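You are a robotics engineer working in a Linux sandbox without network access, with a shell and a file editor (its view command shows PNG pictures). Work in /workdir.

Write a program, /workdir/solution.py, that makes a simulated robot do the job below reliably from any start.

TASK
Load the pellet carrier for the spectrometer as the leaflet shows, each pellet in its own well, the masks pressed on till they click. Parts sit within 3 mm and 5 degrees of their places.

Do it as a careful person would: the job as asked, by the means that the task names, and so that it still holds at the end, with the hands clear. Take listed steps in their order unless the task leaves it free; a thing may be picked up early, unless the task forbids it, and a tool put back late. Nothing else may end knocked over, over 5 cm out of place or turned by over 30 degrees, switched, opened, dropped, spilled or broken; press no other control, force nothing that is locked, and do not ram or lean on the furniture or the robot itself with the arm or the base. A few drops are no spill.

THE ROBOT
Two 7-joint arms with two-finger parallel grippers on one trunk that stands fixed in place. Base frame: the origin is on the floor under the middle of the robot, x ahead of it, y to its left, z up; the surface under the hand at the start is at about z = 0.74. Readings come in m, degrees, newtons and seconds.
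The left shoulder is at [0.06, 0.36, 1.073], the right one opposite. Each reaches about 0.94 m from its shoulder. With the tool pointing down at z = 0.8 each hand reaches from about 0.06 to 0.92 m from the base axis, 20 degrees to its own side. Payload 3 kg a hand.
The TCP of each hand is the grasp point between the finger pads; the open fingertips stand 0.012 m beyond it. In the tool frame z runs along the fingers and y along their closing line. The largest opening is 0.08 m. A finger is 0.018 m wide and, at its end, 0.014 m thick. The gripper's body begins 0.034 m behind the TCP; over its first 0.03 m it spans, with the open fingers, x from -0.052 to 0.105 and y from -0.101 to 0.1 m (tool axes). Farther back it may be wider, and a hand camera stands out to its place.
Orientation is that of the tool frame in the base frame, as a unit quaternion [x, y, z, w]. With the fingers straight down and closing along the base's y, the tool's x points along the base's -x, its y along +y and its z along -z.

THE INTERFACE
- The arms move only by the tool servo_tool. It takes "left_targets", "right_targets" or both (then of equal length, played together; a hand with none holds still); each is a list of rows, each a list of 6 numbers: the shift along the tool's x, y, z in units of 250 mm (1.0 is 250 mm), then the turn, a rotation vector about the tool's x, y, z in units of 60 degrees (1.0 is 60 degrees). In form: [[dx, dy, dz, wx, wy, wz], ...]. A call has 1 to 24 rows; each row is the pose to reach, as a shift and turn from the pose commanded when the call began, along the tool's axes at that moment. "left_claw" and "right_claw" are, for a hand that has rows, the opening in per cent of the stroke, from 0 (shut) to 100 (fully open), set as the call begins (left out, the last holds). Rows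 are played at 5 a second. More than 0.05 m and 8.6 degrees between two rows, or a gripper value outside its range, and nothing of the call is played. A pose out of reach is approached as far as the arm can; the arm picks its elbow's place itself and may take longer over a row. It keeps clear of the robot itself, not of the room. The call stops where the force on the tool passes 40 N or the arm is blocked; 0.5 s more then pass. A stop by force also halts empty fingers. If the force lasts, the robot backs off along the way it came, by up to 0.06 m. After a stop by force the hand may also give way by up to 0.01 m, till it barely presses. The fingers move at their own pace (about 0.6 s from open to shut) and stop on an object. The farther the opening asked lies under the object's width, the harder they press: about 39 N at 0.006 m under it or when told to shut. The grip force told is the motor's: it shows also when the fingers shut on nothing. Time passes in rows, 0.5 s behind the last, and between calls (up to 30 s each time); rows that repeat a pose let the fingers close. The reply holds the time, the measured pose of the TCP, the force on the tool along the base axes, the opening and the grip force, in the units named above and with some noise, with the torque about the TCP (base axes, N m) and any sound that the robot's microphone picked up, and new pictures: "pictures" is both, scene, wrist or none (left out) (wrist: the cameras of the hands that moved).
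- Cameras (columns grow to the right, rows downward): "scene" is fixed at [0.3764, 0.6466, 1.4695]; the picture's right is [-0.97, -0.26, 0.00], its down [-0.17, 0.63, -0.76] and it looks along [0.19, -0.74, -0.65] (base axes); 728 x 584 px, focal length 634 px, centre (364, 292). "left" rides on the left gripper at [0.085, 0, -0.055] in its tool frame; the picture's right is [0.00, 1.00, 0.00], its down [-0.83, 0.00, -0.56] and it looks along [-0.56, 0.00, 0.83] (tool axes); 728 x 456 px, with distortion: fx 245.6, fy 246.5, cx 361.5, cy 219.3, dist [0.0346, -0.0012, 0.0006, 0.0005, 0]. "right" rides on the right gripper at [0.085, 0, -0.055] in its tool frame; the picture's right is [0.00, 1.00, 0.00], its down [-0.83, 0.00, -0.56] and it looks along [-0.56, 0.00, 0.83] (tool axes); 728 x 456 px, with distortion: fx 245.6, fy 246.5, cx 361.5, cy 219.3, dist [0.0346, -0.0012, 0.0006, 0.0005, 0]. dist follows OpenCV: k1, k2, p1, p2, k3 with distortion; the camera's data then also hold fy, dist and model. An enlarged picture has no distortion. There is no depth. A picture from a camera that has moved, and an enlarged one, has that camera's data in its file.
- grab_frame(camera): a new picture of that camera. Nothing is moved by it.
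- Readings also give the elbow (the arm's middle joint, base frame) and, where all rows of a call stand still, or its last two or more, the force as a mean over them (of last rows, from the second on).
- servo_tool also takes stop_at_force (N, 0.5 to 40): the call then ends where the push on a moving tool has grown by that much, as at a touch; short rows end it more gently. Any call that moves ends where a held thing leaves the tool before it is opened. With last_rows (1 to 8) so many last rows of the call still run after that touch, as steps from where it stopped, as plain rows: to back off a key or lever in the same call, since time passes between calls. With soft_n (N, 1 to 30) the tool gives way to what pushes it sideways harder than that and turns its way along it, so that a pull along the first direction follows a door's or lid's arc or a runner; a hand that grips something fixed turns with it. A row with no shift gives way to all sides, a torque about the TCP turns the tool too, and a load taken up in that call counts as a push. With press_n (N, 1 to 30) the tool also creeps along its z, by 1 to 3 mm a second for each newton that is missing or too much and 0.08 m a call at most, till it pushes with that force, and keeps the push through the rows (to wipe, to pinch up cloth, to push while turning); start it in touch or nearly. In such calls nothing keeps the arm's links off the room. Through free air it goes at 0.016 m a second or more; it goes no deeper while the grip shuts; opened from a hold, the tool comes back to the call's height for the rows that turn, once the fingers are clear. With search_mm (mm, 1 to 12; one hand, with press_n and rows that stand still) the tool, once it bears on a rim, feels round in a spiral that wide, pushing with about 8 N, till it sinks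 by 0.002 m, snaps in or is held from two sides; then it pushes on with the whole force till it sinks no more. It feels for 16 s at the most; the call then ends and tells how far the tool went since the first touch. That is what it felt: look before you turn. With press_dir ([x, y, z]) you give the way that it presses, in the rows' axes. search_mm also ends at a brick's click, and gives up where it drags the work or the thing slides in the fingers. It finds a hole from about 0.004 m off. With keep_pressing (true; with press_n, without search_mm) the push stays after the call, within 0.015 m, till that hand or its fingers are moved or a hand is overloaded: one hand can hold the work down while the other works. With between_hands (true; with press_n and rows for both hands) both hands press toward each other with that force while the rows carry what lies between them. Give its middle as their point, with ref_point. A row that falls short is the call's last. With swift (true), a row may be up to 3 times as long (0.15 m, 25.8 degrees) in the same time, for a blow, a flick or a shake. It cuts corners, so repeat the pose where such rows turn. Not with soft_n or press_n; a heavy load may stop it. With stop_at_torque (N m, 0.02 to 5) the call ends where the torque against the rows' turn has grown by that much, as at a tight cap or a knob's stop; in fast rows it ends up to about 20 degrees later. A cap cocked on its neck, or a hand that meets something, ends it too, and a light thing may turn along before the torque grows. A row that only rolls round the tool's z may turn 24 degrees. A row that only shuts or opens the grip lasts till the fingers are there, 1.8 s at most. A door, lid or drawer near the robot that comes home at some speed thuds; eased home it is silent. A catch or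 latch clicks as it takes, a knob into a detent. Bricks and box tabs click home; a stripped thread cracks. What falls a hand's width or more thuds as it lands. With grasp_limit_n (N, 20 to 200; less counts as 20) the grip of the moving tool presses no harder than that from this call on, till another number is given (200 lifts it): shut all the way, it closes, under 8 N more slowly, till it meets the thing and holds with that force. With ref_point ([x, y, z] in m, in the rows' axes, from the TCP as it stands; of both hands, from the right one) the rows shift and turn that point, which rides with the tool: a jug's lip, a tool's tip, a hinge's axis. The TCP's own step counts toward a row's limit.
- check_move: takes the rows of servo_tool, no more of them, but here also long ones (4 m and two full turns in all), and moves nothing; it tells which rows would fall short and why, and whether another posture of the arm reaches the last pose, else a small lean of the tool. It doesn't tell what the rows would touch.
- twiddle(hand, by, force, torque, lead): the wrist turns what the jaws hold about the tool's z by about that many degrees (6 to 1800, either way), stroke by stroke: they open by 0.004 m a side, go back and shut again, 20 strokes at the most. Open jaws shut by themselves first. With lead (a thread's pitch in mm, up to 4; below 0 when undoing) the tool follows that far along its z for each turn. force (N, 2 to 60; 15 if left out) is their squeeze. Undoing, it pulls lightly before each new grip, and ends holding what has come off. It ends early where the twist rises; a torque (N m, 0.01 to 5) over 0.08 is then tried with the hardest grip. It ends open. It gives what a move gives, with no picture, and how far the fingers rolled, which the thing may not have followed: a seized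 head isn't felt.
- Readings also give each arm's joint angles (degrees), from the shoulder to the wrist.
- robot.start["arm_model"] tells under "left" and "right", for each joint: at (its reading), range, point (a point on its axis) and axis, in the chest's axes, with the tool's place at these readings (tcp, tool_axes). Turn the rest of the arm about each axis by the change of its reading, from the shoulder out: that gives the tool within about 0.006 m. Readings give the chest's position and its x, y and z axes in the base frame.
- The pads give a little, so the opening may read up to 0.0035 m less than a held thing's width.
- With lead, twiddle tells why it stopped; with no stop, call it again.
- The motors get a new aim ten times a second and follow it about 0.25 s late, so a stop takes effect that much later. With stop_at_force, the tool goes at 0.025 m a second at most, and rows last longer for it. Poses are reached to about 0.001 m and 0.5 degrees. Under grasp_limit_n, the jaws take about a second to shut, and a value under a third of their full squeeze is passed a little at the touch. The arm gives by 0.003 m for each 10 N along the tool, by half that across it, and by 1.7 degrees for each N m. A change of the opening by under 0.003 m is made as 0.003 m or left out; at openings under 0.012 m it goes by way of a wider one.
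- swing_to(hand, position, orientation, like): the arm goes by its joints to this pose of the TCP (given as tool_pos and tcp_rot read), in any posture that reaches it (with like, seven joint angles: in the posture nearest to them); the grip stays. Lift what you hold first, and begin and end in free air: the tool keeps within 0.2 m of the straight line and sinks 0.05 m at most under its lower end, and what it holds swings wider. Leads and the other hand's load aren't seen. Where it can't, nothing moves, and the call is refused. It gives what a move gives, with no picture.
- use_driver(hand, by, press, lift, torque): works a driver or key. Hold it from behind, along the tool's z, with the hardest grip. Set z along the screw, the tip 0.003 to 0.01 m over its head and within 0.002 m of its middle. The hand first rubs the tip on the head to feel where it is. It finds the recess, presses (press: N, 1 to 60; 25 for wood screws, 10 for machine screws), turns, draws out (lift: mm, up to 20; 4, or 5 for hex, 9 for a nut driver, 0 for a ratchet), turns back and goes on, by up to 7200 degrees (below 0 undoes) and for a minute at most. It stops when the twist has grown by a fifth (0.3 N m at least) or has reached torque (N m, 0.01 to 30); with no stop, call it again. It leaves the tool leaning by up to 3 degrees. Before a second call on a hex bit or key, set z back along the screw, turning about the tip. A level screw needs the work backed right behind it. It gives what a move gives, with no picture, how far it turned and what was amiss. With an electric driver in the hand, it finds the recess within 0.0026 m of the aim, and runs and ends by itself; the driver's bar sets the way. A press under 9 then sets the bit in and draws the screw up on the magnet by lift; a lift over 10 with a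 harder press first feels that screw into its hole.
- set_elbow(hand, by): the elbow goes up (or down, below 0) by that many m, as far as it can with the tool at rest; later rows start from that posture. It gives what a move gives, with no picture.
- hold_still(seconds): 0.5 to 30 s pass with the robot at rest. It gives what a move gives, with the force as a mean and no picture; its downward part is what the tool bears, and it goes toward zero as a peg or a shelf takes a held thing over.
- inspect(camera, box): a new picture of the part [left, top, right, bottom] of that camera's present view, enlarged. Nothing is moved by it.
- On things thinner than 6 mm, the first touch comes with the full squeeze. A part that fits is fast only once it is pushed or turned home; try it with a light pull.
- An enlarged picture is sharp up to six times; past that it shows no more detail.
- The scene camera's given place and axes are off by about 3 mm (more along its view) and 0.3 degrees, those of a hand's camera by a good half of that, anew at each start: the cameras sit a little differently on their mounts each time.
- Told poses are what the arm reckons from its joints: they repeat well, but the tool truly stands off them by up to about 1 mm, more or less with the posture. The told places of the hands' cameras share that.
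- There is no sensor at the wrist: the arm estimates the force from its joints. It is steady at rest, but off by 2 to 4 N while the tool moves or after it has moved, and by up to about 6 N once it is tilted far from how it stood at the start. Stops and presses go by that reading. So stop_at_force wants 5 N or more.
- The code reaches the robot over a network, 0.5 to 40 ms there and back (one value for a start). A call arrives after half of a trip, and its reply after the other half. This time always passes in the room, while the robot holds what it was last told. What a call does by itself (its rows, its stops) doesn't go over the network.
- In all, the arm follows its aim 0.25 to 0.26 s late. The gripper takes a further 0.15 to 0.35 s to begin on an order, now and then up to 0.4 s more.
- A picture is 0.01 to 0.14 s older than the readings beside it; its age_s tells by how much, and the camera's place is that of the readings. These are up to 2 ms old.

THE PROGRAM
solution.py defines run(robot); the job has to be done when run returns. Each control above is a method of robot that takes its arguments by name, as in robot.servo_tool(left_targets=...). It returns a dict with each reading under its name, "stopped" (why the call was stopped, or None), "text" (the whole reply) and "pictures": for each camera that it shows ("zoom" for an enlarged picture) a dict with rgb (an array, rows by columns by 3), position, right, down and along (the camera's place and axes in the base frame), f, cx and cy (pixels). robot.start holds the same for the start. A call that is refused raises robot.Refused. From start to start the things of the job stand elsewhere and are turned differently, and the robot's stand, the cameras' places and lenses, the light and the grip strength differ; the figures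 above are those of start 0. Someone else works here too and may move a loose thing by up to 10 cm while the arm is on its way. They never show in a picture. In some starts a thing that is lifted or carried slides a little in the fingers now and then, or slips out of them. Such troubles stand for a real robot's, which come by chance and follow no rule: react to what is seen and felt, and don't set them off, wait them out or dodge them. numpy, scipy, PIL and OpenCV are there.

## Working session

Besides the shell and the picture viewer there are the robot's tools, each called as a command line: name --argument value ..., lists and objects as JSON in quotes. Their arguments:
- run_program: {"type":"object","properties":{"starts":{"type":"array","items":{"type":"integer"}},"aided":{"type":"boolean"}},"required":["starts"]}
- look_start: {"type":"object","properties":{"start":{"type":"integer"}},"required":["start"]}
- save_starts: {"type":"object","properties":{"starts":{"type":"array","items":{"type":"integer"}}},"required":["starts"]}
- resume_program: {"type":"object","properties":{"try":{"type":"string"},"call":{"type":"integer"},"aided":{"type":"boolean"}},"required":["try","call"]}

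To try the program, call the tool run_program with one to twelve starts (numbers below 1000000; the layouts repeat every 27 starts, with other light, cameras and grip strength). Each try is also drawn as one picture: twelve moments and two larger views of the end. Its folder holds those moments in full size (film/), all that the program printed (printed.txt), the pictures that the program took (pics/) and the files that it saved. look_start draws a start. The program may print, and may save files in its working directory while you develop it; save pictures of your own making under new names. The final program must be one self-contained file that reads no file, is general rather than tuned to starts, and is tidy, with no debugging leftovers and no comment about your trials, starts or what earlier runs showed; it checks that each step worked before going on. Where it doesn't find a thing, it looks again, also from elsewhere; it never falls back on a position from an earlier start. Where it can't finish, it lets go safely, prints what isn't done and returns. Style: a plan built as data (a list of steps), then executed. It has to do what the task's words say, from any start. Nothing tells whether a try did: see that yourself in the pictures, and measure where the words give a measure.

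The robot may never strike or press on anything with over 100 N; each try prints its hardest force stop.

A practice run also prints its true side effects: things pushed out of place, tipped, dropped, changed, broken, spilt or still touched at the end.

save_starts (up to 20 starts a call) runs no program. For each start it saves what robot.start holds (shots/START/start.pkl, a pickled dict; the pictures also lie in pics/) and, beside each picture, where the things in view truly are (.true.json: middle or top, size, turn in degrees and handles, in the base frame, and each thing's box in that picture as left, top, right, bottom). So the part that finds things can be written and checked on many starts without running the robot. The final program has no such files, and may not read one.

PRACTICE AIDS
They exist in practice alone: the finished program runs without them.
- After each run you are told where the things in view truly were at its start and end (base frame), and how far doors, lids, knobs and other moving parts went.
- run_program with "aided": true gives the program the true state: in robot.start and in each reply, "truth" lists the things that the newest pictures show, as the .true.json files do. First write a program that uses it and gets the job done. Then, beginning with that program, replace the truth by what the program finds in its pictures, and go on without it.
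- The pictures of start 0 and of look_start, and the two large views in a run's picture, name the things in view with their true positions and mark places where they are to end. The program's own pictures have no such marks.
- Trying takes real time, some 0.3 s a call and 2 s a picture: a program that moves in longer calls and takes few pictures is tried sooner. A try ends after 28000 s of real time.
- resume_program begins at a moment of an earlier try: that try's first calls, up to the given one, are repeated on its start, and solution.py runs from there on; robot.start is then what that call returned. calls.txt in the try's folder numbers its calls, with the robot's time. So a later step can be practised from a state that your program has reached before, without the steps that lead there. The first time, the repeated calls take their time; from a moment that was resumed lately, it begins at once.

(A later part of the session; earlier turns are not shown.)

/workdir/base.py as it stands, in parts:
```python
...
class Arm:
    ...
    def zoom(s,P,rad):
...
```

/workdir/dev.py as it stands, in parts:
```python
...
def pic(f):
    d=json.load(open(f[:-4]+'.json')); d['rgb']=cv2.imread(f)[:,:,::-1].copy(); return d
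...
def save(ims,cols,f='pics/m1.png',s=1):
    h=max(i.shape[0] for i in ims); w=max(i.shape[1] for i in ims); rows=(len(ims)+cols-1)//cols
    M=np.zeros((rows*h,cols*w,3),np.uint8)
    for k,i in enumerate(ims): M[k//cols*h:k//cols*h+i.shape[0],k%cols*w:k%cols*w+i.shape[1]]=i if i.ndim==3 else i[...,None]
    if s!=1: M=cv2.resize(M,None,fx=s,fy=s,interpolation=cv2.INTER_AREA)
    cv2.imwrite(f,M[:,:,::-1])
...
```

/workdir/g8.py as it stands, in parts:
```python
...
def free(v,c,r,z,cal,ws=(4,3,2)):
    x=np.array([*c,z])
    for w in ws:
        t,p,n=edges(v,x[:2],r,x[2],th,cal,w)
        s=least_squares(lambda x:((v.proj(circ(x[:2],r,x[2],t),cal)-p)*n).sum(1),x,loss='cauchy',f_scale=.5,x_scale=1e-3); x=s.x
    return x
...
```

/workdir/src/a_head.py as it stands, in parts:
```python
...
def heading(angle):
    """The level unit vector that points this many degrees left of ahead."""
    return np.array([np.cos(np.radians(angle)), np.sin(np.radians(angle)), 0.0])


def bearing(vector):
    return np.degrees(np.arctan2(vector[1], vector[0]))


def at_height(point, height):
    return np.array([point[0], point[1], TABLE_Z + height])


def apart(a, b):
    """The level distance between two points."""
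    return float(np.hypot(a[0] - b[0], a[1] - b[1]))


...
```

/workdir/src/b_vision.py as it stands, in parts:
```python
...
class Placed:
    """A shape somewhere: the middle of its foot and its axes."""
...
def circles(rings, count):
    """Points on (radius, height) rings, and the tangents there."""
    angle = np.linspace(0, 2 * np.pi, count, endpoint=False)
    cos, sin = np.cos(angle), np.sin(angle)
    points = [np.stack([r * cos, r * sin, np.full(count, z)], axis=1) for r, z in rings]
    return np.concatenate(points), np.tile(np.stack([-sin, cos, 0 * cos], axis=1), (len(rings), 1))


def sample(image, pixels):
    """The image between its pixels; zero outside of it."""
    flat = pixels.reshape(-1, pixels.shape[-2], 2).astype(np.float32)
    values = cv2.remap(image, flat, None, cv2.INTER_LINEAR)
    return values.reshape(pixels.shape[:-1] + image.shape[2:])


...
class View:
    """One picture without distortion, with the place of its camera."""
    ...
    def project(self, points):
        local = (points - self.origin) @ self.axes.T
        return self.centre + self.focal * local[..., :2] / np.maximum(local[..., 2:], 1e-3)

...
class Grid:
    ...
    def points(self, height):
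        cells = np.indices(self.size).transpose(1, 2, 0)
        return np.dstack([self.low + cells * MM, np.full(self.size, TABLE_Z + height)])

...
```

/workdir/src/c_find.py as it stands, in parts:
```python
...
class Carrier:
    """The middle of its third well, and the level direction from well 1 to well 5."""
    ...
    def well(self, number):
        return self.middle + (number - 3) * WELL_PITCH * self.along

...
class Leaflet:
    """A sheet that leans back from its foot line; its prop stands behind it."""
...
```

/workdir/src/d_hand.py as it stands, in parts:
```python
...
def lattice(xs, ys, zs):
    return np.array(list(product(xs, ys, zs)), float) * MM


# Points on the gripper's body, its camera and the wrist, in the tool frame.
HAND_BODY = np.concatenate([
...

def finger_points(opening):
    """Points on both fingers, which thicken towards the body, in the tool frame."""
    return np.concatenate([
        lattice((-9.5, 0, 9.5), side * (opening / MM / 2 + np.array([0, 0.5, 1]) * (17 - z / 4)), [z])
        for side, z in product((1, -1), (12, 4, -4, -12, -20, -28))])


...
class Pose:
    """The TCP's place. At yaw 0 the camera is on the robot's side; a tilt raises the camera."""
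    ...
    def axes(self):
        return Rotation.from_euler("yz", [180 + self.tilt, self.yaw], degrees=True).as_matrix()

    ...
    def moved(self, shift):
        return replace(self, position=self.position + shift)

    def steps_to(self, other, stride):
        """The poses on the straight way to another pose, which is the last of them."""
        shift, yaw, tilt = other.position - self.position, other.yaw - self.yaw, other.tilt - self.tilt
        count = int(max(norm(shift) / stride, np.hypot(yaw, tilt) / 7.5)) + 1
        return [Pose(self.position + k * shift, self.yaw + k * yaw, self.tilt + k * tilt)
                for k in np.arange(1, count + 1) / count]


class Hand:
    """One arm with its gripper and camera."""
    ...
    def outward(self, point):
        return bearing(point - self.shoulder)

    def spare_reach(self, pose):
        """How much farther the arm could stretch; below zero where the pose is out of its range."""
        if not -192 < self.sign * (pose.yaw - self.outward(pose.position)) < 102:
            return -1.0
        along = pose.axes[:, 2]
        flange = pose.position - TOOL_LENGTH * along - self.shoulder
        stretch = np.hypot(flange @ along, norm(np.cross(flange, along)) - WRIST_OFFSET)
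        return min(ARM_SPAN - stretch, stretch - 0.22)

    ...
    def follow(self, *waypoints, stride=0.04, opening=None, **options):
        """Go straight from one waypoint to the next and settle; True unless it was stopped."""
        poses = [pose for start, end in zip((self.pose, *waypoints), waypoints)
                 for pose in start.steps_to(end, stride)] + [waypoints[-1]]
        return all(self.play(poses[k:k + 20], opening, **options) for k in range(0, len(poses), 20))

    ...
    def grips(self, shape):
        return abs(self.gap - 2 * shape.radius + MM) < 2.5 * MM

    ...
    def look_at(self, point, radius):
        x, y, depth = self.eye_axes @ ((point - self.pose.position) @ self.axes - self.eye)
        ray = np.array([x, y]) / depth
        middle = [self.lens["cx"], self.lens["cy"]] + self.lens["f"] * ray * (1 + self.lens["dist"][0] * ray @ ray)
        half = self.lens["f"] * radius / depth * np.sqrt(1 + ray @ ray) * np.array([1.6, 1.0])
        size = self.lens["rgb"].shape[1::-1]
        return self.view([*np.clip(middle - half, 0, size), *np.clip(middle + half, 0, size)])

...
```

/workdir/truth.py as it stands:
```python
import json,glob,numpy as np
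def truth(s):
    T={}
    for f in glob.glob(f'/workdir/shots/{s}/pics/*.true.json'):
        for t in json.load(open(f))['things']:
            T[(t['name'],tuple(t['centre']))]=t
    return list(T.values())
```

```bash
cd /workdir && cat > src/e_plan.py <<'E'
# ------------------------------------------------------------------ planning

WELLS = (1, 2, 3, 4, 5)
# How high over a part's foot the fingertips grip it, so that they stay clear when it is loaded.
TIP_HEIGHT = {HOLDER: 13.5 * MM, SPACER: 10 * MM, PELLET: 7 * MM, MASK: 4 * MM}
# Tilts of the tool that give more reach, each with how far short of the part's middle it grips.
LEANS = ((0, 0), (15, 2), (25, 4), (35, 6), (45, 7))
PLAY = 8 * MM
LOOK_BACK = 35 * MM


class Setback(Exception):
    """Something did not go as planned; the message says what was seen or felt."""


@dataclass
class Grasp:
    hand: Hand
    yaw: float
    tilt: float
    short: float
    risk: float = 0.0

    def pose(self, part):
        pose = Pose(part.foot, self.yaw, self.tilt)
        tip = TIP_HEIGHT[part.shape] / 2 + MM if self.tilt else TIP_HEIGHT[part.shape]
        return pose.moved((tip + pose.tip_drop) * UP - self.short * pose.camera_side)


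def width_for(shape):
    """The opening with which the fingers go down round a part."""
    return 2 * (shape.radius + PLAY)


def viewpoint(point, yaw):
    """The pose from which the camera sees this point past whatever the fingers hold."""
    return Pose(at_height(point, TRAVEL) + LOOK_BACK * heading(yaw), yaw)


class Bench:
    """What is known to be on the table, and the grasps and ways that it leaves free."""

    def __init__(self):
        self.carrier = None
        self.leaflets = []
        self.loose = []
        self.loaded = {well: [] for well in WELLS}
        self.failed = []

    def stack(self, well, foot=None):
        """The well and the parts in it, from the bottom up."""
        foot = self.carrier.well(well) if foot is None else foot
        return [Placed(shape, foot + SEAT[shape] * UP) for shape in (WELL, *self.loaded[well])]

    def distance(self, points):
        """How near these points come to anything on the table."""
        middle = points.mean(axis=0)
        parts = self.loose + [part for well in WELLS for part in self.stack(well)[1:]]
        near = [part for part in parts if apart(part.foot, middle) < 0.25]
        return min(thing.distance(points).min() for thing in (self.carrier, *self.leaflets, *near))

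    def room(self, pose, opening):
        """The least distance between the hand at this pose and anything else."""
        body = pose.position + HAND_BODY @ pose.axes.T
        fingers = pose.position + finger_points(opening) @ pose.axes.T
        return min(self.distance(np.concatenate([body, fingers])), body[:, 2].min() - TABLE_Z)

    def grasps(self, part, hands, leans=LEANS):
        """The grasps that reach a part standing on the table, the safest first."""
        found = []
        for hand, (tilt, short) in product(hands, leans):
            for turn in range(-190, -110 if tilt else 100, 10):
                grasp = Grasp(hand, hand.outward(part.foot) + hand.sign * turn, tilt, short * MM)
                pose = grasp.pose(part)
                spare = min(hand.spare_reach(pose), hand.spare_reach(pose.at(TRAVEL)))
                room = self.room(pose, width_for(part.shape)) if spare > 3 * MM else -1
                if room > -2 * MM:
                    tried = sum(hand is other and apart(pose.position, bad.position) < 15 * MM
                                and abs((pose.yaw - bad.yaw + 90) % 180 - 90) < 25
                                for other, bad in self.failed)
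                    grasp.risk = (4 * max(0, PLAY - room) / MM + max(0, 18 - spare / MM) + 0.2 * tilt
                                  + 0.01 * abs(turn + 50) + 30 * tried)
                    found.append(grasp)
        return sorted(found, key=lambda grasp: grasp.risk)

    def loading_yaw(self, hand, well):
        """The yaw, with the fingers across the carrier, at which a hand loads a well; or None."""
        place = self.carrier.well(well)
        for turn, half_turns in product((0, 15, -15, 30, -30), range(-2, 3)):
            yaw = bearing(self.carrier.along) + 180 * half_turns + turn
            poses = (Pose(at_height(place, 0.035), yaw), viewpoint(place, yaw))
            if (min(hand.spare_reach(pose) for pose in poses) > 12 * MM
                    and self.room(poses[1], STROKE) > PLAY):
                return yaw
        return None

    def free_spots(self, part, grasp, loaders):
        """Places, nearest first, where a held part can be set down within a loader's reach."""
        spots = [self.carrier.middle + [x, y, 0]
                 for x, y in product(np.arange(-0.2, 0.17, 0.02), np.arange(-0.3, 0.31, 0.02))]
        lean = [(grasp.tilt, grasp.short / MM)]
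        for spot in sorted(spots, key=lambda spot: apart(spot, part.foot)):
            if (any(apart(spot, hand.shoulder) < 0.76 for hand in loaders)
                    and self.distance(spot[None] + 10 * MM * UP) > part.shape.radius + 22 * MM):
                there = Placed(part.shape, spot, kind=part.kind)
                leave, take = self.grasps(there, [grasp.hand], lean), self.grasps(there, loaders, LEANS[:1])
                if leave and take and leave[0].risk < 0.2 * grasp.tilt + 4 and take[0].risk < 4:
                    yield there, min((way for way in leave if way.risk < leave[0].risk + 2),
                                     key=lambda way: abs(way.yaw - grasp.yaw))

    def route(self, hand, goal):
        """Waypoints to a pose: straight if that is clear, else drawing back at either end."""
        start = hand.pose

        def margin(pose):
            return min(self.room(pose, STROKE) - PLAY, hand.spare_reach(pose) - 5 * MM, 0)

        def worst(waypoints):
            return min(margin(pose) for a, b in zip((start, *waypoints), waypoints)
                       for pose in a.steps_to(b, 0.02))

        enough = min(margin(start), margin(goal)) - MM
        routes = []
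        for first, last in sorted(product((0, 0.06, 0.12, 0.2), repeat=2), key=sum):
            bends = [pose.moved([-back, 0, 0]) for pose, back in ((start, first), (goal, last)) if back]
            routes.append((worst([*bends, goal]), [*bends, goal]))
            if routes[-1][0] >= enough:
                break
        return max(routes, key=lambda route: route[0])[1]


E
cat > t8.py <<'E'
from dev import *
import pickle
class FR:
    def __init__(s,n): s.start=pickle.load(open(f'shots/{n}/start.pkl','rb'))
SH={s.name:s for s in PARTS}
def bench(s):
    P,C,L=pickle.load(open('worlds.pkl','rb'))[s]
    b=Bench(); b.carrier=Carrier(**C); b.leaflets=[Leaflet(**l) for l in L]; b.loose=[Placed(**(p|{'shape':SH[p['shape']]})) for p in P]
    return b,[Hand(FR(s),k) for k in ('left','right')]
if __name__=='__main__':
  for s in range(12):
    b,H=bench(s); t0=time.time(); o=[]
    for p in b.loose:
        g=b.grasps(p,H)
        if not g: o.append((p.kind,np.round(p.foot[:2],3).tolist(),'NONE')); continue
        g=g[0]
        if g.risk>8: o.append((p.kind,np.round(p.foot[:2],3).tolist(),g.hand.side,round(g.yaw),g.tilt,'room %.0f spare %.0f'%(b.room(g.pose(p),width_for(p.shape))*1e3,g.hand.spare_reach(g.pose(p))*1e3)))
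    print(s,round(time.time()-t0,1),[[None if (y:=b.loading_yaw(h,w)) is None else round(y) for w in WELLS] for h in H],[(np.round((l.middle-b.carrier.middle)[:2],2).tolist()) for l in b.leaflets]); [print('     ',x) for x in o]
E
python t8.py
```

```text
0 1.2 [[-90, -90, -90, None, None], [90, 90, 90, 90, -90]] [[0.21, 0.02], [0.23, -0.6]]
1 1.4 [[-89, -89, -89, -89, None], [91, 91, 91, 91, -89]] [[0.24, 0.01], [0.26, 0.13], [0.24, -0.63]]
2 1.1 [[-93, -93, -93, -93, None], [87, 87, 87, 87, 87]] [[0.23, 0.01], [0.24, -0.62]]
      ('holder', [0.869, 0.16], 'left', -204, 45, 'room 7 spare 61')
3 1.2 [[-90, -90, -90, -90, -90], [90, 90, 90, 90, 90]] [[0.24, 0.03], [0.24, -0.63]]
      ('holder', [0.879, 0.294], 'left', -195, 45, 'room 8 spare 72')
4 1.1 [[-90, -90, -90, -90, -90], [90, 90, 90, 90, 90]] [[0.24, 0.01], [0.24, -0.65]]
      ('holder', [0.92, 0.268], 'left', -196, 35, 'room 6 spare 23')
5 1.2 [[-91, -91, -91, -91, -91], [89, 89, 89, 89, 89]] [[0.25, -0.02], [0.25, -0.64]]
      ('holder', [0.907, 0.25], 'NONE')
6 1.0 [[-90, -90, -90, -90, None], [90, 90, 90, 90, 90]] [[0.24, 0.0], [0.25, -0.65]]
      ('black', [0.944, -0.336], 'right', 192, 45, 'room -2 spare 11')
7 1.1 [[-90, -90, -90, -90, None], [90, 90, 90, 90, 90]] [[0.23, -0.03], [0.24, -0.65]]
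      ('holder', [0.905, 0.187], 'left', -192, 25, 'room 6 spare 10')
8 1.2 [[-89, -89, -89, -89, -89], [None, 91, 91, 91, 91]] [[0.24, 0.0], [0.24, -0.65]]
9 1.1 [[-90, -90, -90, -90, None], [90, 90, 90, 90, 90]] [[0.24, -0.0], [0.24, -0.64]]
      ('spacer', [0.867, 0.161], 'left', -194, 35, 'room 8 spare 56')
10 1.2 [[-90, -90, -90, -90, -90], [90, 90, 90, 90, 90]] [[0.23, 0.01], [0.24, -0.65]]
      ('mask', [0.926, -0.276], 'NONE')
      ('spacer', [0.887, 0.276], 'left', -196, 45, 'room 8 spare 62')
11 1.1 [[-89, -89, -89, -89, -89], [None, 91, 91, 91, 91]] [[0.24, -0.02], [0.25, -0.65]]
      ('spacer', [0.928, 0.298], 'left', -194, 35, 'room 8 spare 18')
      ('spacer', [0.935, 0.396], 'left', -168, 45, 'room 8 spare 20')
```

```bash
cd /workdir && cat > exp5.py <<'E'
def j7(hand):
    pose=hand.pose; along=pose.axes[:,2]
    fl=(pose.position-TOOL_LENGTH*along-hand.shoulder)@pose.axes
    return np.degrees(np.arctan2(-fl[1],-fl[0]))
def run(robot):
    L,R=Hand(robot,'left'),Hand(robot,'right')
    def show(h,tag): print(tag,np.round(h.pose.position,4),round(h.pose.yaw,1),round(h.pose.tilt,1),h.reply[h.side+'_joint angles'],'j7 est',round(j7(h),1),'spare',round(h.spare_reach(h.pose),3),h.reply['stopped'])
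    L.follow(Pose(np.array([0.5,0.25,1.0]),0))
    R.follow(Pose(np.array([0.5,-0.25,1.05]),0),Pose(np.array([0.5,-0.2,1.08]),90,-56)); show(R,'R')
    for yaw,tilt,y in ((0,0,0.15),(-90,0,0.1),(-90,-75,0.05)):
        L.follow(Pose(np.array([0.5,y,1.0 if not tilt else 1.05]),yaw,tilt)); show(L,'L')
        R.look_at(L.pose.position-0.07*L.axes[:,2],0.15)
        print('POSE',L.pose.position.tolist(),L.axes.tolist())
    L.follow(Pose(np.array([0.5,0.25,1.0]),-90,0))
    R.follow(Pose(np.array([0.4,-0.45,1.03]),0))
    for p,yaw,tilt in (((0.7,0.3,0.9),-185,0),((0.85,0.3,0.9),-185,45),((0.88,0.3,0.86),-197,45),((0.88,0.3,0.86),-205,45),((0.88,0.3,0.86),-160,45),((0.6,0.3,0.9),-160,0),((0.6,0.3,0.9),-30,0),((0.88,0.3,0.86),-35,-25)):
        L.follow(Pose(np.array(p),yaw,tilt)); show(L,str((p,yaw,tilt)))
    print(robot.check_move(left_targets=[[-0.5,0,0,0,0,0]])['text'])
E
cat src/[a-e]_*.py exp5.py > solution.py
```

```text
(no output)
```

run_program --starts '[0]'

```text
start 0: the program ran to its end; ended at 39 s after 19 calls; force stops 0; side effects: none; picture: runs/008_start0/film.png
truly, at the start (base frame, m): pellet carrier middle [0.611, -0.157, 0.757], turned -91.0 degrees; steel holder middle [0.735, 0.021, 0.755], turned -115.0 degrees; spacer ring middle [0.682, 0.254, 0.749], turned 162.0 degrees; iron ore pellet middle [0.622, -0.519, 0.747], turned -150.0 degrees; steel holder middle [0.858, 0.13, 0.755], turned 172.0 degrees; spacer ring middle [0.634, 0.148, 0.749], turned 111.0 degrees; limestone pellet middle [0.749, -0.264, 0.747], turned 148.0 degrees; steel holder middle [0.494, 0.193, 0.755], turned 144.0 degrees; spacer ring middle [0.741, -0.091, 0.749], turned -47.0 degrees; bauxite pellet middle [0.72, -0.171, 0.747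], turned 63.0 degrees; steel holder middle [0.557, 0.106, 0.755], turned -15.0 degrees; spacer ring middle [0.712, 0.109, 0.749], turned 0.0 degrees; manganese ore pellet middle [0.727, -0.351, 0.747], turned 152.0 degrees; steel holder middle [0.785, 0.201, 0.755], turned 96.0 degrees; spacer ring middle [0.485, -0.119, 0.749], turned 134.0 degrees; copper ore pellet middle [0.521, -0.009, 0.747], turned 145.0 degrees
truly, at the end (base frame, m): pellet carrier middle [0.611, -0.157, 0.757], turned -91.0 degrees; steel holder middle [0.735, 0.021, 0.755], turned -115.0 degrees; spacer ring middle [0.682, 0.254, 0.749], turned 162.0 degrees; iron ore pellet middle [0.622, -0.519, 0.747], turned -150.0 degrees; steel holder middle [0.858, 0.13, 0.755], turned 172.0 degrees; spacer ring middle [0.634, 0.148, 0.749], turned 111.0 degrees; limestone pellet middle [0.749, -0.264, 0.747], turned 148.0 degrees; steel holder middle [0.494, 0.193, 0.755], turned 144.0 degrees; spacer ring middle [0.741, -0.091, 0.749], turned -47.0 degrees; bauxite pellet middle [0.72, -0.171, 0.747], turned 63.0 degrees; steel holder middle [0.557, 0.106, 0.755], turned -15.0 degrees; spacer ring middle [0.712, 0.109, 0.749], turned 0.0 degrees; manganese ore pellet middle [0.727, -0.351, 0.747], turned 152.0 degrees; steel holder middle [0.785, 0.201, 0.755], turned 96.0 degrees; spacer ring middle [0.485, -0.119, 0.749], turned 134.0 degrees; copper ore pellet middle [0.521, -0.009, 0.747], turned 145.0 degrees
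R [ 0.4999 -0.2004  1.08  ] 90.0 -55.9 [47.7, -18.4, -42.4, 141.4, 53.1, 58.7, -115.6] j7 est 77.8 spare 0.15 None
L [0.5  0.15 1.  ] 0.1 -0.0 [24.7, -5.0, 0.9, 135.7, 0.0, 49.3, 25.5] j7 est 25.6 spare 0.202 None
POSE [0.5, 0.15, 1.0] [[-0.9999980000040002, -0.0019999960000080005, -1.999996000008001e-06], [-0.0019999960000080005, 0.9999960000080003, 0.0019999960000080005], [-1.999996000008001e-06, 0.0019999960000080005, -0.9999980000040002]]
L [0.4998 0.0999 1.0002] -90.1 -0.1 [28.6, -1.2, 1.9, 131.1, 0.3, 50.2, -59.7] j7 est -59.5 spare 0.224 None
POSE [0.4998, 0.0999, 1.0002] [[0.0014104231469217303, 0.9999900111675146, -0.004241258273250506], [0.9999980022335029, -0.0014164164464128988, -0.0014104231469217415], [-0.0014164164464129103, -0.00423926050675345, -0.9999900111675145]]
L [0.5006 0.0504 1.0507] -89.9 -75.2 [27.9, -1.0, -9.5, 138.2, 93.2, 66.4, -135.9] j7 est -82.5 spare 0.15 None
POSE [0.5006, 0.0504, 1.0507] [[0.005695221540913925, 0.9999799746078025, 0.0027594990447888934], [0.25600861892880167, 0.001209533688717318, -0.966673742305243], [-0.966657721991485, 0.006211876659604376, -0.25599660369348326]]
((0.7, 0.3, 0.9), -185, 0) [0.6994 0.3006 0.9004] -185.0 0.0 [5.6, 27.8, -0.3, 106.1, 0.6, 46.1, -180.1] j7 est -179.7 spare 0.164 None
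((0.85, 0.3, 0.9), -185, 45) [0.8495 0.3005 0.9007] -184.6 45.1 [4.0, 45.2, 0.0, 96.9, -2.8, -7.2, -177.8] j7 est 179.4 spare 0.129 None
((0.88, 0.3, 0.86), -197, 45) [0.8807 0.3003 0.8597] -196.9 45.0 [-13.3, 57.5, 20.2, 84.5, -14.4, -2.5, -191.1] j7 est 156.5 spare -1.0 None
((0.88, 0.3, 0.86), -205, 45) [0.8799 0.2995 0.8599] -205.2 45.0 [-25.7, 63.3, 35.4, 82.3, -30.5, 3.8, -193.3] j7 est 143.1 spare -1.0 None
((0.88, 0.3, 0.86), -160, 45) [0.8803 0.2997 0.8606] -160.0 45.2 [28.9, 59.6, -32.0, 83.7, -4.8, 3.6, -134.5] j7 est -138.1 spare 0.086 None
((0.6, 0.3, 0.9), -160, 0) [0.5999 0.3003 0.9006] -160.1 0.1 [18.9, 14.0, -12.5, 128.6, 4.9, 37.8, -157.3] j7 est -153.7 spare 0.236 None
((0.6, 0.3, 0.9), -30, 0) [0.6002 0.3005 0.8998] -30.0 0.3 [35.8, 16.0, -29.4, 128.1, 12.2, 38.8, -32.2] j7 est -23.7 spare 0.238 None
((0.88, 0.3, 0.86), -35, -25) [0.8799 0.3004 0.8598] -35.0 -25.1 [11.0, 57.1, -12.2, 68.6, 37.4, 38.0, -55.3] j7 est -37.5 spare 0.051 None
left hand would fall short: row 1 (row 1: the arm is stretched; short by 0.056 m and 0.0 degrees; no clear posture reaches the last pose from here)
```

```bash
cd /workdir && cat > t9.py <<'E'
from dev import *
F=sorted(glob.glob('runs/008_start0/pics/*zoom.png'))
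P=[l for l in open('runs/008_start0/printed.txt') if l.startswith('POSE')]
ims=[]
for k,(f,l) in enumerate(zip(F,P)):
    a,b=l[5:].split('] [[',1); p=np.array(eval(a+']')); R=np.array(eval('[['+b))
    v=View(pic(f))
    # orthographic resample on the plane through the tool
    u=np.arange(-130,130,0.5)*MM; w=np.arange(-200,30,0.5)*MM
    U,W=np.meshgrid(u,w)
    pts=[np.dstack([U,0*U,W]),np.dstack([0*U,U,W]),np.dstack([W+0.11,U,0*U-0.05])][k]
    im=sample(v.rgb,v.project(p+pts@R.T)).copy()
    for t in range(-120,121,20): 
        x=int((t+130)*2); cv2.line(im,(x,0),(x,460),(255,0,0) if t==0 else (0,255,0),1) if t%40==0 else cv2.line(im,(x,0),(x,10),(0,255,0),1)
    for t in range(-200,30,40):
        y=int((t+200)*2) if k<2 else int((t+210)*2); cv2.line(im,(0,y),(520,y),(255,0,0) if t==(0 if k<2 else -120) else (0,255,0),1)
    ims.append(im); print(np.round((v.origin-p)@R,3))
save(ims,3)
E
python t9.py
```

```text
[ 0.001 -0.444 -0.041]
[-0.394  0.001 -0.04 ]
[-0.078 -0.001  0.336]
```

View /workdir/pics/m1.png

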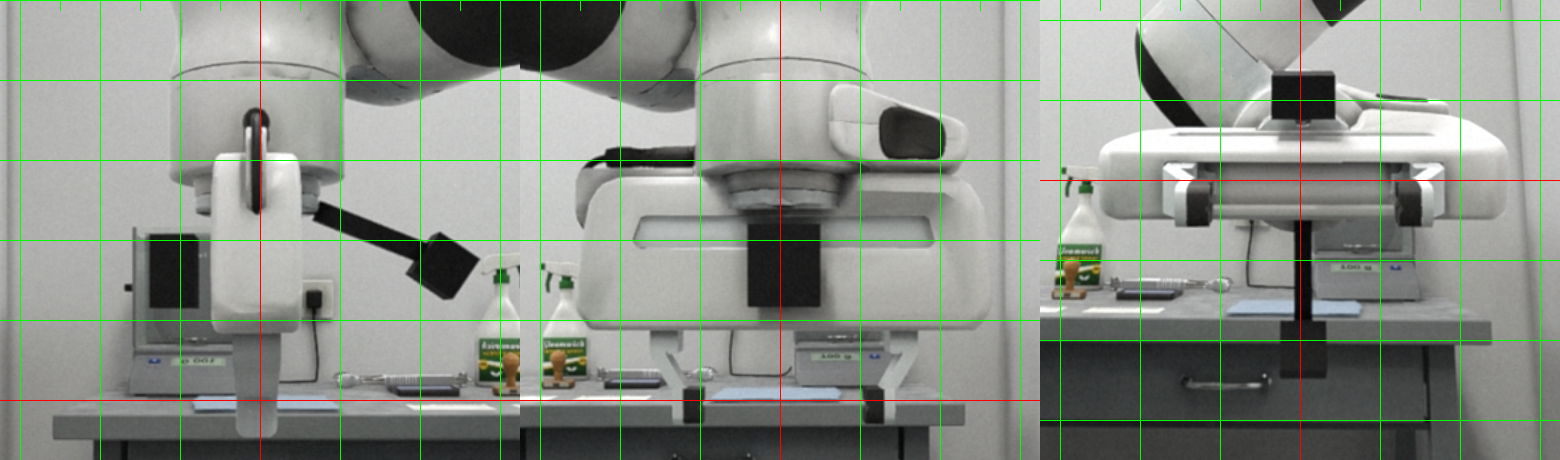

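```bash
cd /workdir
python - <<'E'
s=open('/workdir/src/d_hand.py').read()
old=s[s.index("# Points on the gripper's body"):s.index("def finger_points")]
new='''# Points on the gripper's body, the box at its back, its camera and the wrist, in the tool frame.
HAND_BODY = np.concatenate([
    lattice((-19, 0, 19), np.linspace(-102, 102, 21), [-35]),
    lattice((-22, 22), np.linspace(-104, 104, 15), (-60, -85, -112)),
    lattice((-54, -38), (-17, 0, 17), (-45, -65, -85)),
    lattice((73, 93), (-17, 0, 17), [-50]), lattice((50, 80, 109), (-17, 17), (-68, -86)),
    circles([(0.046, -0.108), (0.093, -0.135), (0.06, -0.18), (0.06, -0.25)], 16)[0]])


'''
s=s.replace(old,new).replace("if not -192 < self.sign","if not -202 < self.sign").replace("stretch - 0.22)","stretch - 0.22 - 0.005 * abs(pose.tilt))")
open('/workdir/src/d_hand.py','w').write(s)
E
cat > t10.py <<'E'
from t8 import *
for s in range(12):
    b,H=bench(s)
    for p in b.loose:
        for l in b.leaflets:
            o=p.foot-l.middle; behind=o@l.back; beside=abs(o@np.cross(UP,l.back))-l.half_width
            if behind>-0.055 and beside<0.13 and l.half_width>0.1: print(s,p.kind,np.round(p.foot[:2],3),'behind %.0f beside %.0f'%(behind*1e3,beside*1e3),'r %.3f'%min(apart(p.foot,h.shoulder) for h in H), 'from carrier %.3f'%apart(p.foot,b.carrier.middle))
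E
python t10.py
```

```text
0 mask [ 0.836 -0.444] behind 30 beside 83 r 0.781 from carrier 0.354
0 holder [0.855 0.127] behind 14 beside 73 r 0.828 from carrier 0.381
2 black [0.785 0.041] behind -46 beside -65 r 0.792 from carrier 0.244
2 holder [0.869 0.16 ] behind 40 beside 53 r 0.833 from carrier 0.387
3 mask [ 0.871 -0.275] behind 27 beside 69 r 0.815 from carrier 0.370
3 holder [0.765 0.257] behind -54 beside 48 r 0.712 from carrier 0.335
3 holder [0.879 0.294] behind 63 beside 79 r 0.822 from carrier 0.432
4 holder [0.92  0.268] behind 28 beside 55 r 0.865 from carrier 0.386
5 spacer [0.813 0.278] behind -12 beside 100 r 0.758 from carrier 0.369
5 red [ 0.78 -0.04] behind -53 beside -202 r 0.788 from carrier 0.200
5 holder [0.907 0.25 ] behind 81 beside 69 r 0.854 from carrier 0.416
6 mask [ 0.863 -0.349] behind -29 beside 79 r 0.804 from carrier 0.365
6 spacer [0.839 0.034] behind -51 beside -124 r 0.844 from carrier 0.214
6 spacer [0.866 0.202] behind -22 beside 43 r 0.822 from carrier 0.340
6 red [ 0.847 -0.116] behind -44 beside -153 r 0.824 from carrier 0.210
6 black [ 0.944 -0.336] behind 52 beside 67 r 0.885 from carrier 0.410
7 holder [0.905 0.187] behind 31 beside 62 r 0.862 from carrier 0.355
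8 mask [ 0.821 -0.174] behind -17 beside 61 r 0.783 from carrier 0.350
8 spacer [0.838 0.393] behind 1 beside 89 r 0.778 from carrier 0.385
9 spacer [0.867 0.161] behind 25 beside 53 r 0.831 from carrier 0.377
10 mask [ 0.926 -0.276] behind 101 beside 75 r 0.870 from carrier 0.427
10 spacer [0.887 0.276] behind 52 beside 58 r 0.831 from carrier 0.402
11 spacer [0.928 0.298] behind 39 beside 65 r 0.870 from carrier 0.378
11 spacer [0.84  0.291] behind -49 beside 59 r 0.783 from carrier 0.313
11 red [ 0.839 -0.227] behind -53 beside 42 r 0.791 from carrier 0.334
```

```bash
cd /workdir && cat > exp6.py <<'E'
import re
def run(robot):
    L,R=Hand(robot,'left'),Hand(robot,'right')
    R.follow(Pose(np.array([0.35,-0.5,1.03]),0))
    L.follow(Pose(np.array([0.55,0.2,0.85]),-60))
    def check(way):
        poses=[]
        for a,b in zip([L.pose]+way,way):
            n=int(max(abs(b.yaw-a.yaw)/45,norm(b.position-a.position)/0.1))+1
            poses+=[Pose(a.position+(b.position-a.position)*k/n,a.yaw+(b.yaw-a.yaw)*k/n,a.tilt+(b.tilt-a.tilt)*k/n) for k in range(1,n+1)]
        rows=[np.r_[(p.position-L.pose.position)@L.axes/0.25,Rotation.from_matrix(L.axes.T@p.axes).as_rotvec(degrees=True)/60].tolist() for p in poses]
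        return robot.check_move(left_targets=rows)
    seen={}
    t0=0
    for tilt,base in ((25,-180),(35,-180),(45,-180),(35,180),(45,180),(-25,0),(-35,0)):
        for r in (0.83,0.855,0.87,0.88):
            line=''
            for d in (10,20,30,40,50,60):
                p=at_height(L.shoulder+r*heading(-7),0.019); yaw=base-7-d
                goal=Pose(p,yaw,tilt); mid=Pose(at_height(L.shoulder+0.72*heading(-7),0.09),yaw,tilt)
                al=goal.axes[:,2]; fl=p-TOOL_LENGTH*al-L.shoulder; sp=ARM_SPAN-np.hypot(fl@al,norm(np.cross(fl,al))-WRIST_OFFSET)
                if sp<-0.01: line+='     .     '; continue
                try: rep=check([mid,goal.at(0.09),goal]); t=rep['text']
                except robot.Refused as e: t='refused '+str(e)
                key=re.sub(r'-?[0-9.]+','#',t); seen.setdefault(key,t)
                line+=' %4.0f %s%s '%(sp*1e3,'ok ' if 'short' not in t else 'NO ', 'o' if 'no clear' not in t and 'short' in t else ' ')
            print(tilt,base,r,line)
    print([k for k in rep])
    for t in list(seen.values())[:7]: print(t[:300])
E
cat src/[a-e]_*.py exp6.py > solution.py
```

```text
(no output)
```

run_program --starts '[0]'

```text
start 0: the program ran to its end; ended at 5 s after 120 calls; force stops 0; side effects: none; picture: runs/009_start0/film.png
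truly, at the start (base frame, m): pellet carrier middle [0.611, -0.157, 0.757], turned -91.0 degrees; steel holder middle [0.735, 0.021, 0.755], turned -115.0 degrees; spacer ring middle [0.682, 0.254, 0.749], turned 162.0 degrees; iron ore pellet middle [0.622, -0.519, 0.747], turned -150.0 degrees; steel holder middle [0.858, 0.13, 0.755], turned 172.0 degrees; spacer ring middle [0.634, 0.148, 0.749], turned 111.0 degrees; limestone pellet middle [0.749, -0.264, 0.747], turned 148.0 degrees; steel holder middle [0.494, 0.193, 0.755], turned 144.0 degrees; spacer ring middle [0.741, -0.091, 0.749], turned -47.0 degrees; bauxite pellet middle [0.72, -0.171, 0.747], turned 63.0 degrees; steel holder middle [0.557, 0.106, 0.755], turned -15.0 degrees; spacer ring middle [0.712, 0.109, 0.749], turned 0.0 degrees; manganese ore pellet middle [0.727, -0.351, 0.747], turned 152.0 degrees; steel holder middle [0.785, 0.201, 0.755], turned 96.0 degrees; spacer ring middle [0.485, -0.119, 0.749], turned 134.0 degrees; copper ore pellet middle [0.521, -0.009, 0.747], turned 145.0 degrees
truly, at the end (base frame, m): pellet carrier middle [0.611, -0.157, 0.757], turned -91.0 degrees; steel holder middle [0.735, 0.021, 0.755], turned -115.0 degrees; spacer ring middle [0.682, 0.254, 0.749], turned 162.0 degrees; iron ore pellet middle [0.622, -0.519, 0.747], turned -150.0 degrees; steel holder middle [0.858, 0.13, 0.755], turned 172.0 degrees; spacer ring middle [0.634, 0.148, 0.749], turned 111.0 degrees; limestone pellet middle [0.749, -0.264, 0.747], turned 148.0 degrees; steel holder middle [0.494, 0.193, 0.755], turned 144.0 degrees; spacer ring middle [0.741, -0.091, 0.749], turned -47.0 degrees; bauxite pellet middle [0.72, -0.171, 0.747], turned 63.0 degrees; steel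 holder middle [0.557, 0.106, 0.755], turned -15.0 degrees; spacer ring middle [0.712, 0.109, 0.749], turned 0.0 degrees; manganese ore pellet middle [0.727, -0.351, 0.747], turned 152.0 degrees; steel holder middle [0.785, 0.201, 0.755], turned 96.0 degrees; spacer ring middle [0.485, -0.119, 0.749], turned 134.0 degrees; copper ore pellet middle [0.521, -0.009, 0.747], turned 145.0 degrees
   17 ok      12 NO o     4 NO o    -9 NO        .     
45 -180 0.88     9 ok       7 ok       3 NO o    -6 NO        .          .     
35 180 0.83    50 ok      47 ok      42 ok      34 ok      23 NO o     9 ok   
35 180 0.855    26 ok      23 ok      18 ok      10 NO o    -1 NO o      .     
35 180 0.87    11 ok       9 ok       3 ok      -5 NO        .          .     
35 180 0.88     2 ok      -1 ok      -6 NO        .          .          .     
45 180 0.83    56 ok      55 ok      50 ok      42 NO o    30 NO o    14 ok   
45 180 0.855    33 ok      31 ok      26 ok      18 NO o     6 NO o      .     
45 180 0.87    18 ok      17 ok      12 NO o     4 NO o    -9 NO        .     
45 180 0.88     9 ok       7 ok       3 NO o    -6 NO        .          .     
-25 0 0.83    35 ok      33 ok      28 ok      21 ok      12 ok       2 ok   
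-25 0 0.855    11 ok       8 ok       3 ok      -3 ok        .          .     
-25 0 0.87    -4 NO      -6 NO        .          .          .          .     
-25 0 0.88      .          .          .          .          .          .     
-35 0 0.83    50 ok      47 ok      42 ok      34 ok      23 ok       9 ok   
-35 0 0.855    26 ok      23 ok      18 ok      10 ok      -1 ok        .     
-35 0 0.87    11 ok       9 ok       3 ok      -5 NO        .          .     
-35 0 0.88     2 ok      -1 ok      -6 NO        .          .          .     
['stopped', 'text', 'left hand would fall short', 'pictures']
every row is in reach
left hand would fall short: row 6, 7 (row 6: joint 2, 7 at its end (1 is at the shoulder); short by 0.038 m and 1.0 degrees; another posture of the arm reaches the last pose)
left hand would fall short: row 6, 7 (row 6: joint 7 at its end (1 is at the shoulder); short by 0.006 m and 0.0 degrees; no clear posture reaches the last pose from here)
left hand would fall short: row 7 (row 7: the arm is stretched; short by 0.011 m and 0.0 degrees; no clear posture reaches the last pose from here)
left hand would fall short: row 5, 6, 7 (row 5: joint 2, 7 at its end (1 is at the shoulder); short by 0.008 m and 0.0 degrees; another posture of the arm reaches the last pose)
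left hand would fall short: row 7 (row 7: joint 2, 7 at its end (1 is at the shoulder); short by 0.072 m and 0.0 degrees; another posture of the arm reaches the last pose)
left hand would fall short: row 6, 7 (row 6: joint 2, 7 at its end (1 is at the shoulder); short by 0.019 m and 0.0 degrees; no clear posture reaches the last pose from here)
```

```bash
cd /workdir && head -12 runs/009_start0/printed.txt
```

```text
25 -180 0.83    35 ok      33 ok      28 ok      21 ok      12 NO o     2 ok   
25 -180 0.855    11 ok       8 ok       3 ok      -3 NO        .          .     
25 -180 0.87    -4 NO      -6 NO        .          .          .          .     
25 -180 0.88      .          .          .          .          .          .     
35 -180 0.83    50 ok      47 ok      42 ok      34 ok      23 NO o     9 ok   
35 -180 0.855    26 ok      23 ok      18 ok      10 NO o    -1 NO o      .     
35 -180 0.87    11 ok       9 ok       3 ok      -5 NO        .          .     
35 -180 0.88     2 ok      -1 ok      -6 NO        .          .          .     
45 -180 0.83    56 ok      55 ok      50 ok      42 NO o    30 NO o    14 ok   
45 -180 0.855    33 ok      31 ok      26 ok      18 NO o     6 NO o      .     
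45 -180 0.87    18 ok      17 ok      12 NO o     4 NO o    -9 NO        .     
45 -180 0.88     9 ok       7 ok       3 NO o    -6 NO        .          .     
```

```bash
cd /workdir && cat > t11.py <<'E'
from t8 import *
b,H=bench(5); L=H[0]
def best(p,lf,asides):
    b.loose=[]; b.leaflets=[lf]; out=(-99,None)
    for tilt,short in ((0,0),(15,2),(25,4),(35,6),(45,7),(50,8),(-15,-2),(-25,-4),(-33,-6)):
        for turn in (range(-205,-170,5) if tilt>=0 else range(-70,0,10)):
            for aside in asides:
                g=Grasp(L,L.outward(p.foot)+turn,tilt,short*MM); pose=g.pose(p); y=pose.axes[:,1]; pose=pose.moved(y*np.sign(y[1])*aside)
                al=pose.axes[:,2]; fl=pose.position-TOOL_LENGTH*al-L.shoulder; sp=ARM_SPAN-np.hypot(fl@al,norm(np.cross(fl,al))-WRIST_OFFSET)
                if sp<2*MM: continue
                body=pose.position+HAND_BODY@pose.axes.T
                if body[:,2].min()<TABLE_Z+5*MM: continue
                r=lf.distance(np.r_[body,pose.position+finger_points(0.08 if aside else width_for(p.shape))@pose.axes.T]).min()*1e3
                if r>out[0]: out=(r,(tilt,turn))
    return out
for sh in (MASK,PELLET):
  for beside in (48,58,72):
    for r in (0.82,0.85,0.87,0.885):
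        line=f'{sh.name} beside {beside} r {r}: '
        for behind in (20,50,80,110):
            foot=at_height(L.shoulder+r*heading(-7),0)
            lf=Leaflet(foot+[-behind*MM,-beside*MM-0.21,0],heading(0),0.21)
            p=Placed(sh,foot); a=best(p,lf,[0]); c=best(p,lf,[0.04-sh.radius-0.003])
            line+='%4.0f/%4.0f %-12s'%(a[0],c[0],c[1])
        print(line)
E
python t11.py
```

```text
mask beside 48 r 0.82:   36/  30 (-33, -60)    29/  23 (-33, -60)    29/  23 (-33, -60)    29/  23 (-33, -60)  
mask beside 48 r 0.85:   24/  17 (-33, -40)    15/  12 (-33, -40)    15/  12 (-33, -40)     7/  -3 (-33, -40)  
mask beside 48 r 0.87:   10/  10 (50, -205)     5/   8 (50, -205)     3/   7 (50, -205)    -9/ -10 (50, -205)  
mask beside 48 r 0.885:    9/  10 (50, -205)     3/   8 (50, -205)     3/   7 (50, -205)    -9/ -10 (50, -205)  
mask beside 58 r 0.82:   45/  39 (-33, -60)    39/  33 (-33, -60)    39/  33 (-33, -60)    39/  32 (-33, -60)  
mask beside 58 r 0.85:   32/  25 (-33, -40)    25/  22 (-33, -40)    25/  19 (-33, -40)    16/   3 (-33, -40)  
mask beside 58 r 0.87:   17/  19 (50, -205)    15/  18 (50, -205)    12/  12 (50, -205)    -8/  -7 (50, -205)  
mask beside 58 r 0.885:   16/  19 (50, -205)    13/  18 (50, -205)    12/  12 (50, -205)    -8/  -7 (50, -205)  
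mask beside 72 r 0.82:   58/  52 (-33, -60)    53/  47 (-33, -60)    53/  47 (-33, -60)    53/  46 (-33, -60)  
mask beside 72 r 0.85:   44/  38 (-33, -40)    39/  36 (-33, -40)    39/  28 (-33, -40)    27/  17 (-33, -40)  
mask beside 72 r 0.87:   30/  32 (50, -205)    29/  32 (50, -205)    18/  18 (50, -205)    -3/   7 (50, -205)  
mask beside 72 r 0.885:   29/  32 (50, -205)    27/  32 (50, -205)    18/  18 (50, -205)    -3/   7 (50, -205)  
pellet beside 48 r 0.82:   35/  31 (-33, -60)    30/  26 (-33, -60)    30/  26 (-33, -60)    30/  24 (-33, -60)  
pellet beside 48 r 0.85:   24/  19 (-33, -40)    18/  17 (-33, -40)    18/  13 (-33, -40)     8/  -3 (-33, -40)  
pellet beside 48 r 0.87:   11/  13 (50, -205)     9/  13 (50, -205)     8/   7 (50, -205)    -9/ -12 (50, -205)  
pellet beside 48 r 0.885:   10/  13 (50, -205)     9/  13 (50, -205)     8/   7 (50, -205)    -9/ -12 (50, -205)  
pellet beside 58 r 0.82:   45/  39 (-33, -60)    40/  36 (-33, -60)    40/  36 (-33, -60)    40/  34 (-33, -60)  
pellet beside 58 r 0.85:   32/  28 (-33, -40)    28/  27 (-33, -40)    28/  19 (-33, -40)    16/   7 (-33, -40)  
pellet beside 58 r 0.87:   20/  23 (50, -205)    19/  23 (50, -205)    12/  12 (50, -205)    -8/  -2 (50, -205)  
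pellet beside 58 r 0.885:   19/  23 (50, -205)    19/  23 (50, -205)    12/  12 (50, -205)    -8/  -2 (50, -205)  
pellet beside 72 r 0.82:   59/  52 (-33, -60)    54/  50 (-33, -60)    54/  50 (-33, -60)    54/  47 (-33, -60)  
pellet beside 72 r 0.85:   45/  41 (-33, -40)    42/  41 (-33, -40)    42/  28 (-33, -40)    27/  21 (-33, -40)  
pellet beside 72 r 0.87:   34/  37 (50, -205)    33/  37 (50, -205)    19/  19 (50, -205)    -3/  12 (50, -205)  
pellet beside 72 r 0.885:   33/  37 (50, -205)    33/  37 (50, -205)    19/  19 (50, -205)    -3/  12 (50, -205)  
```

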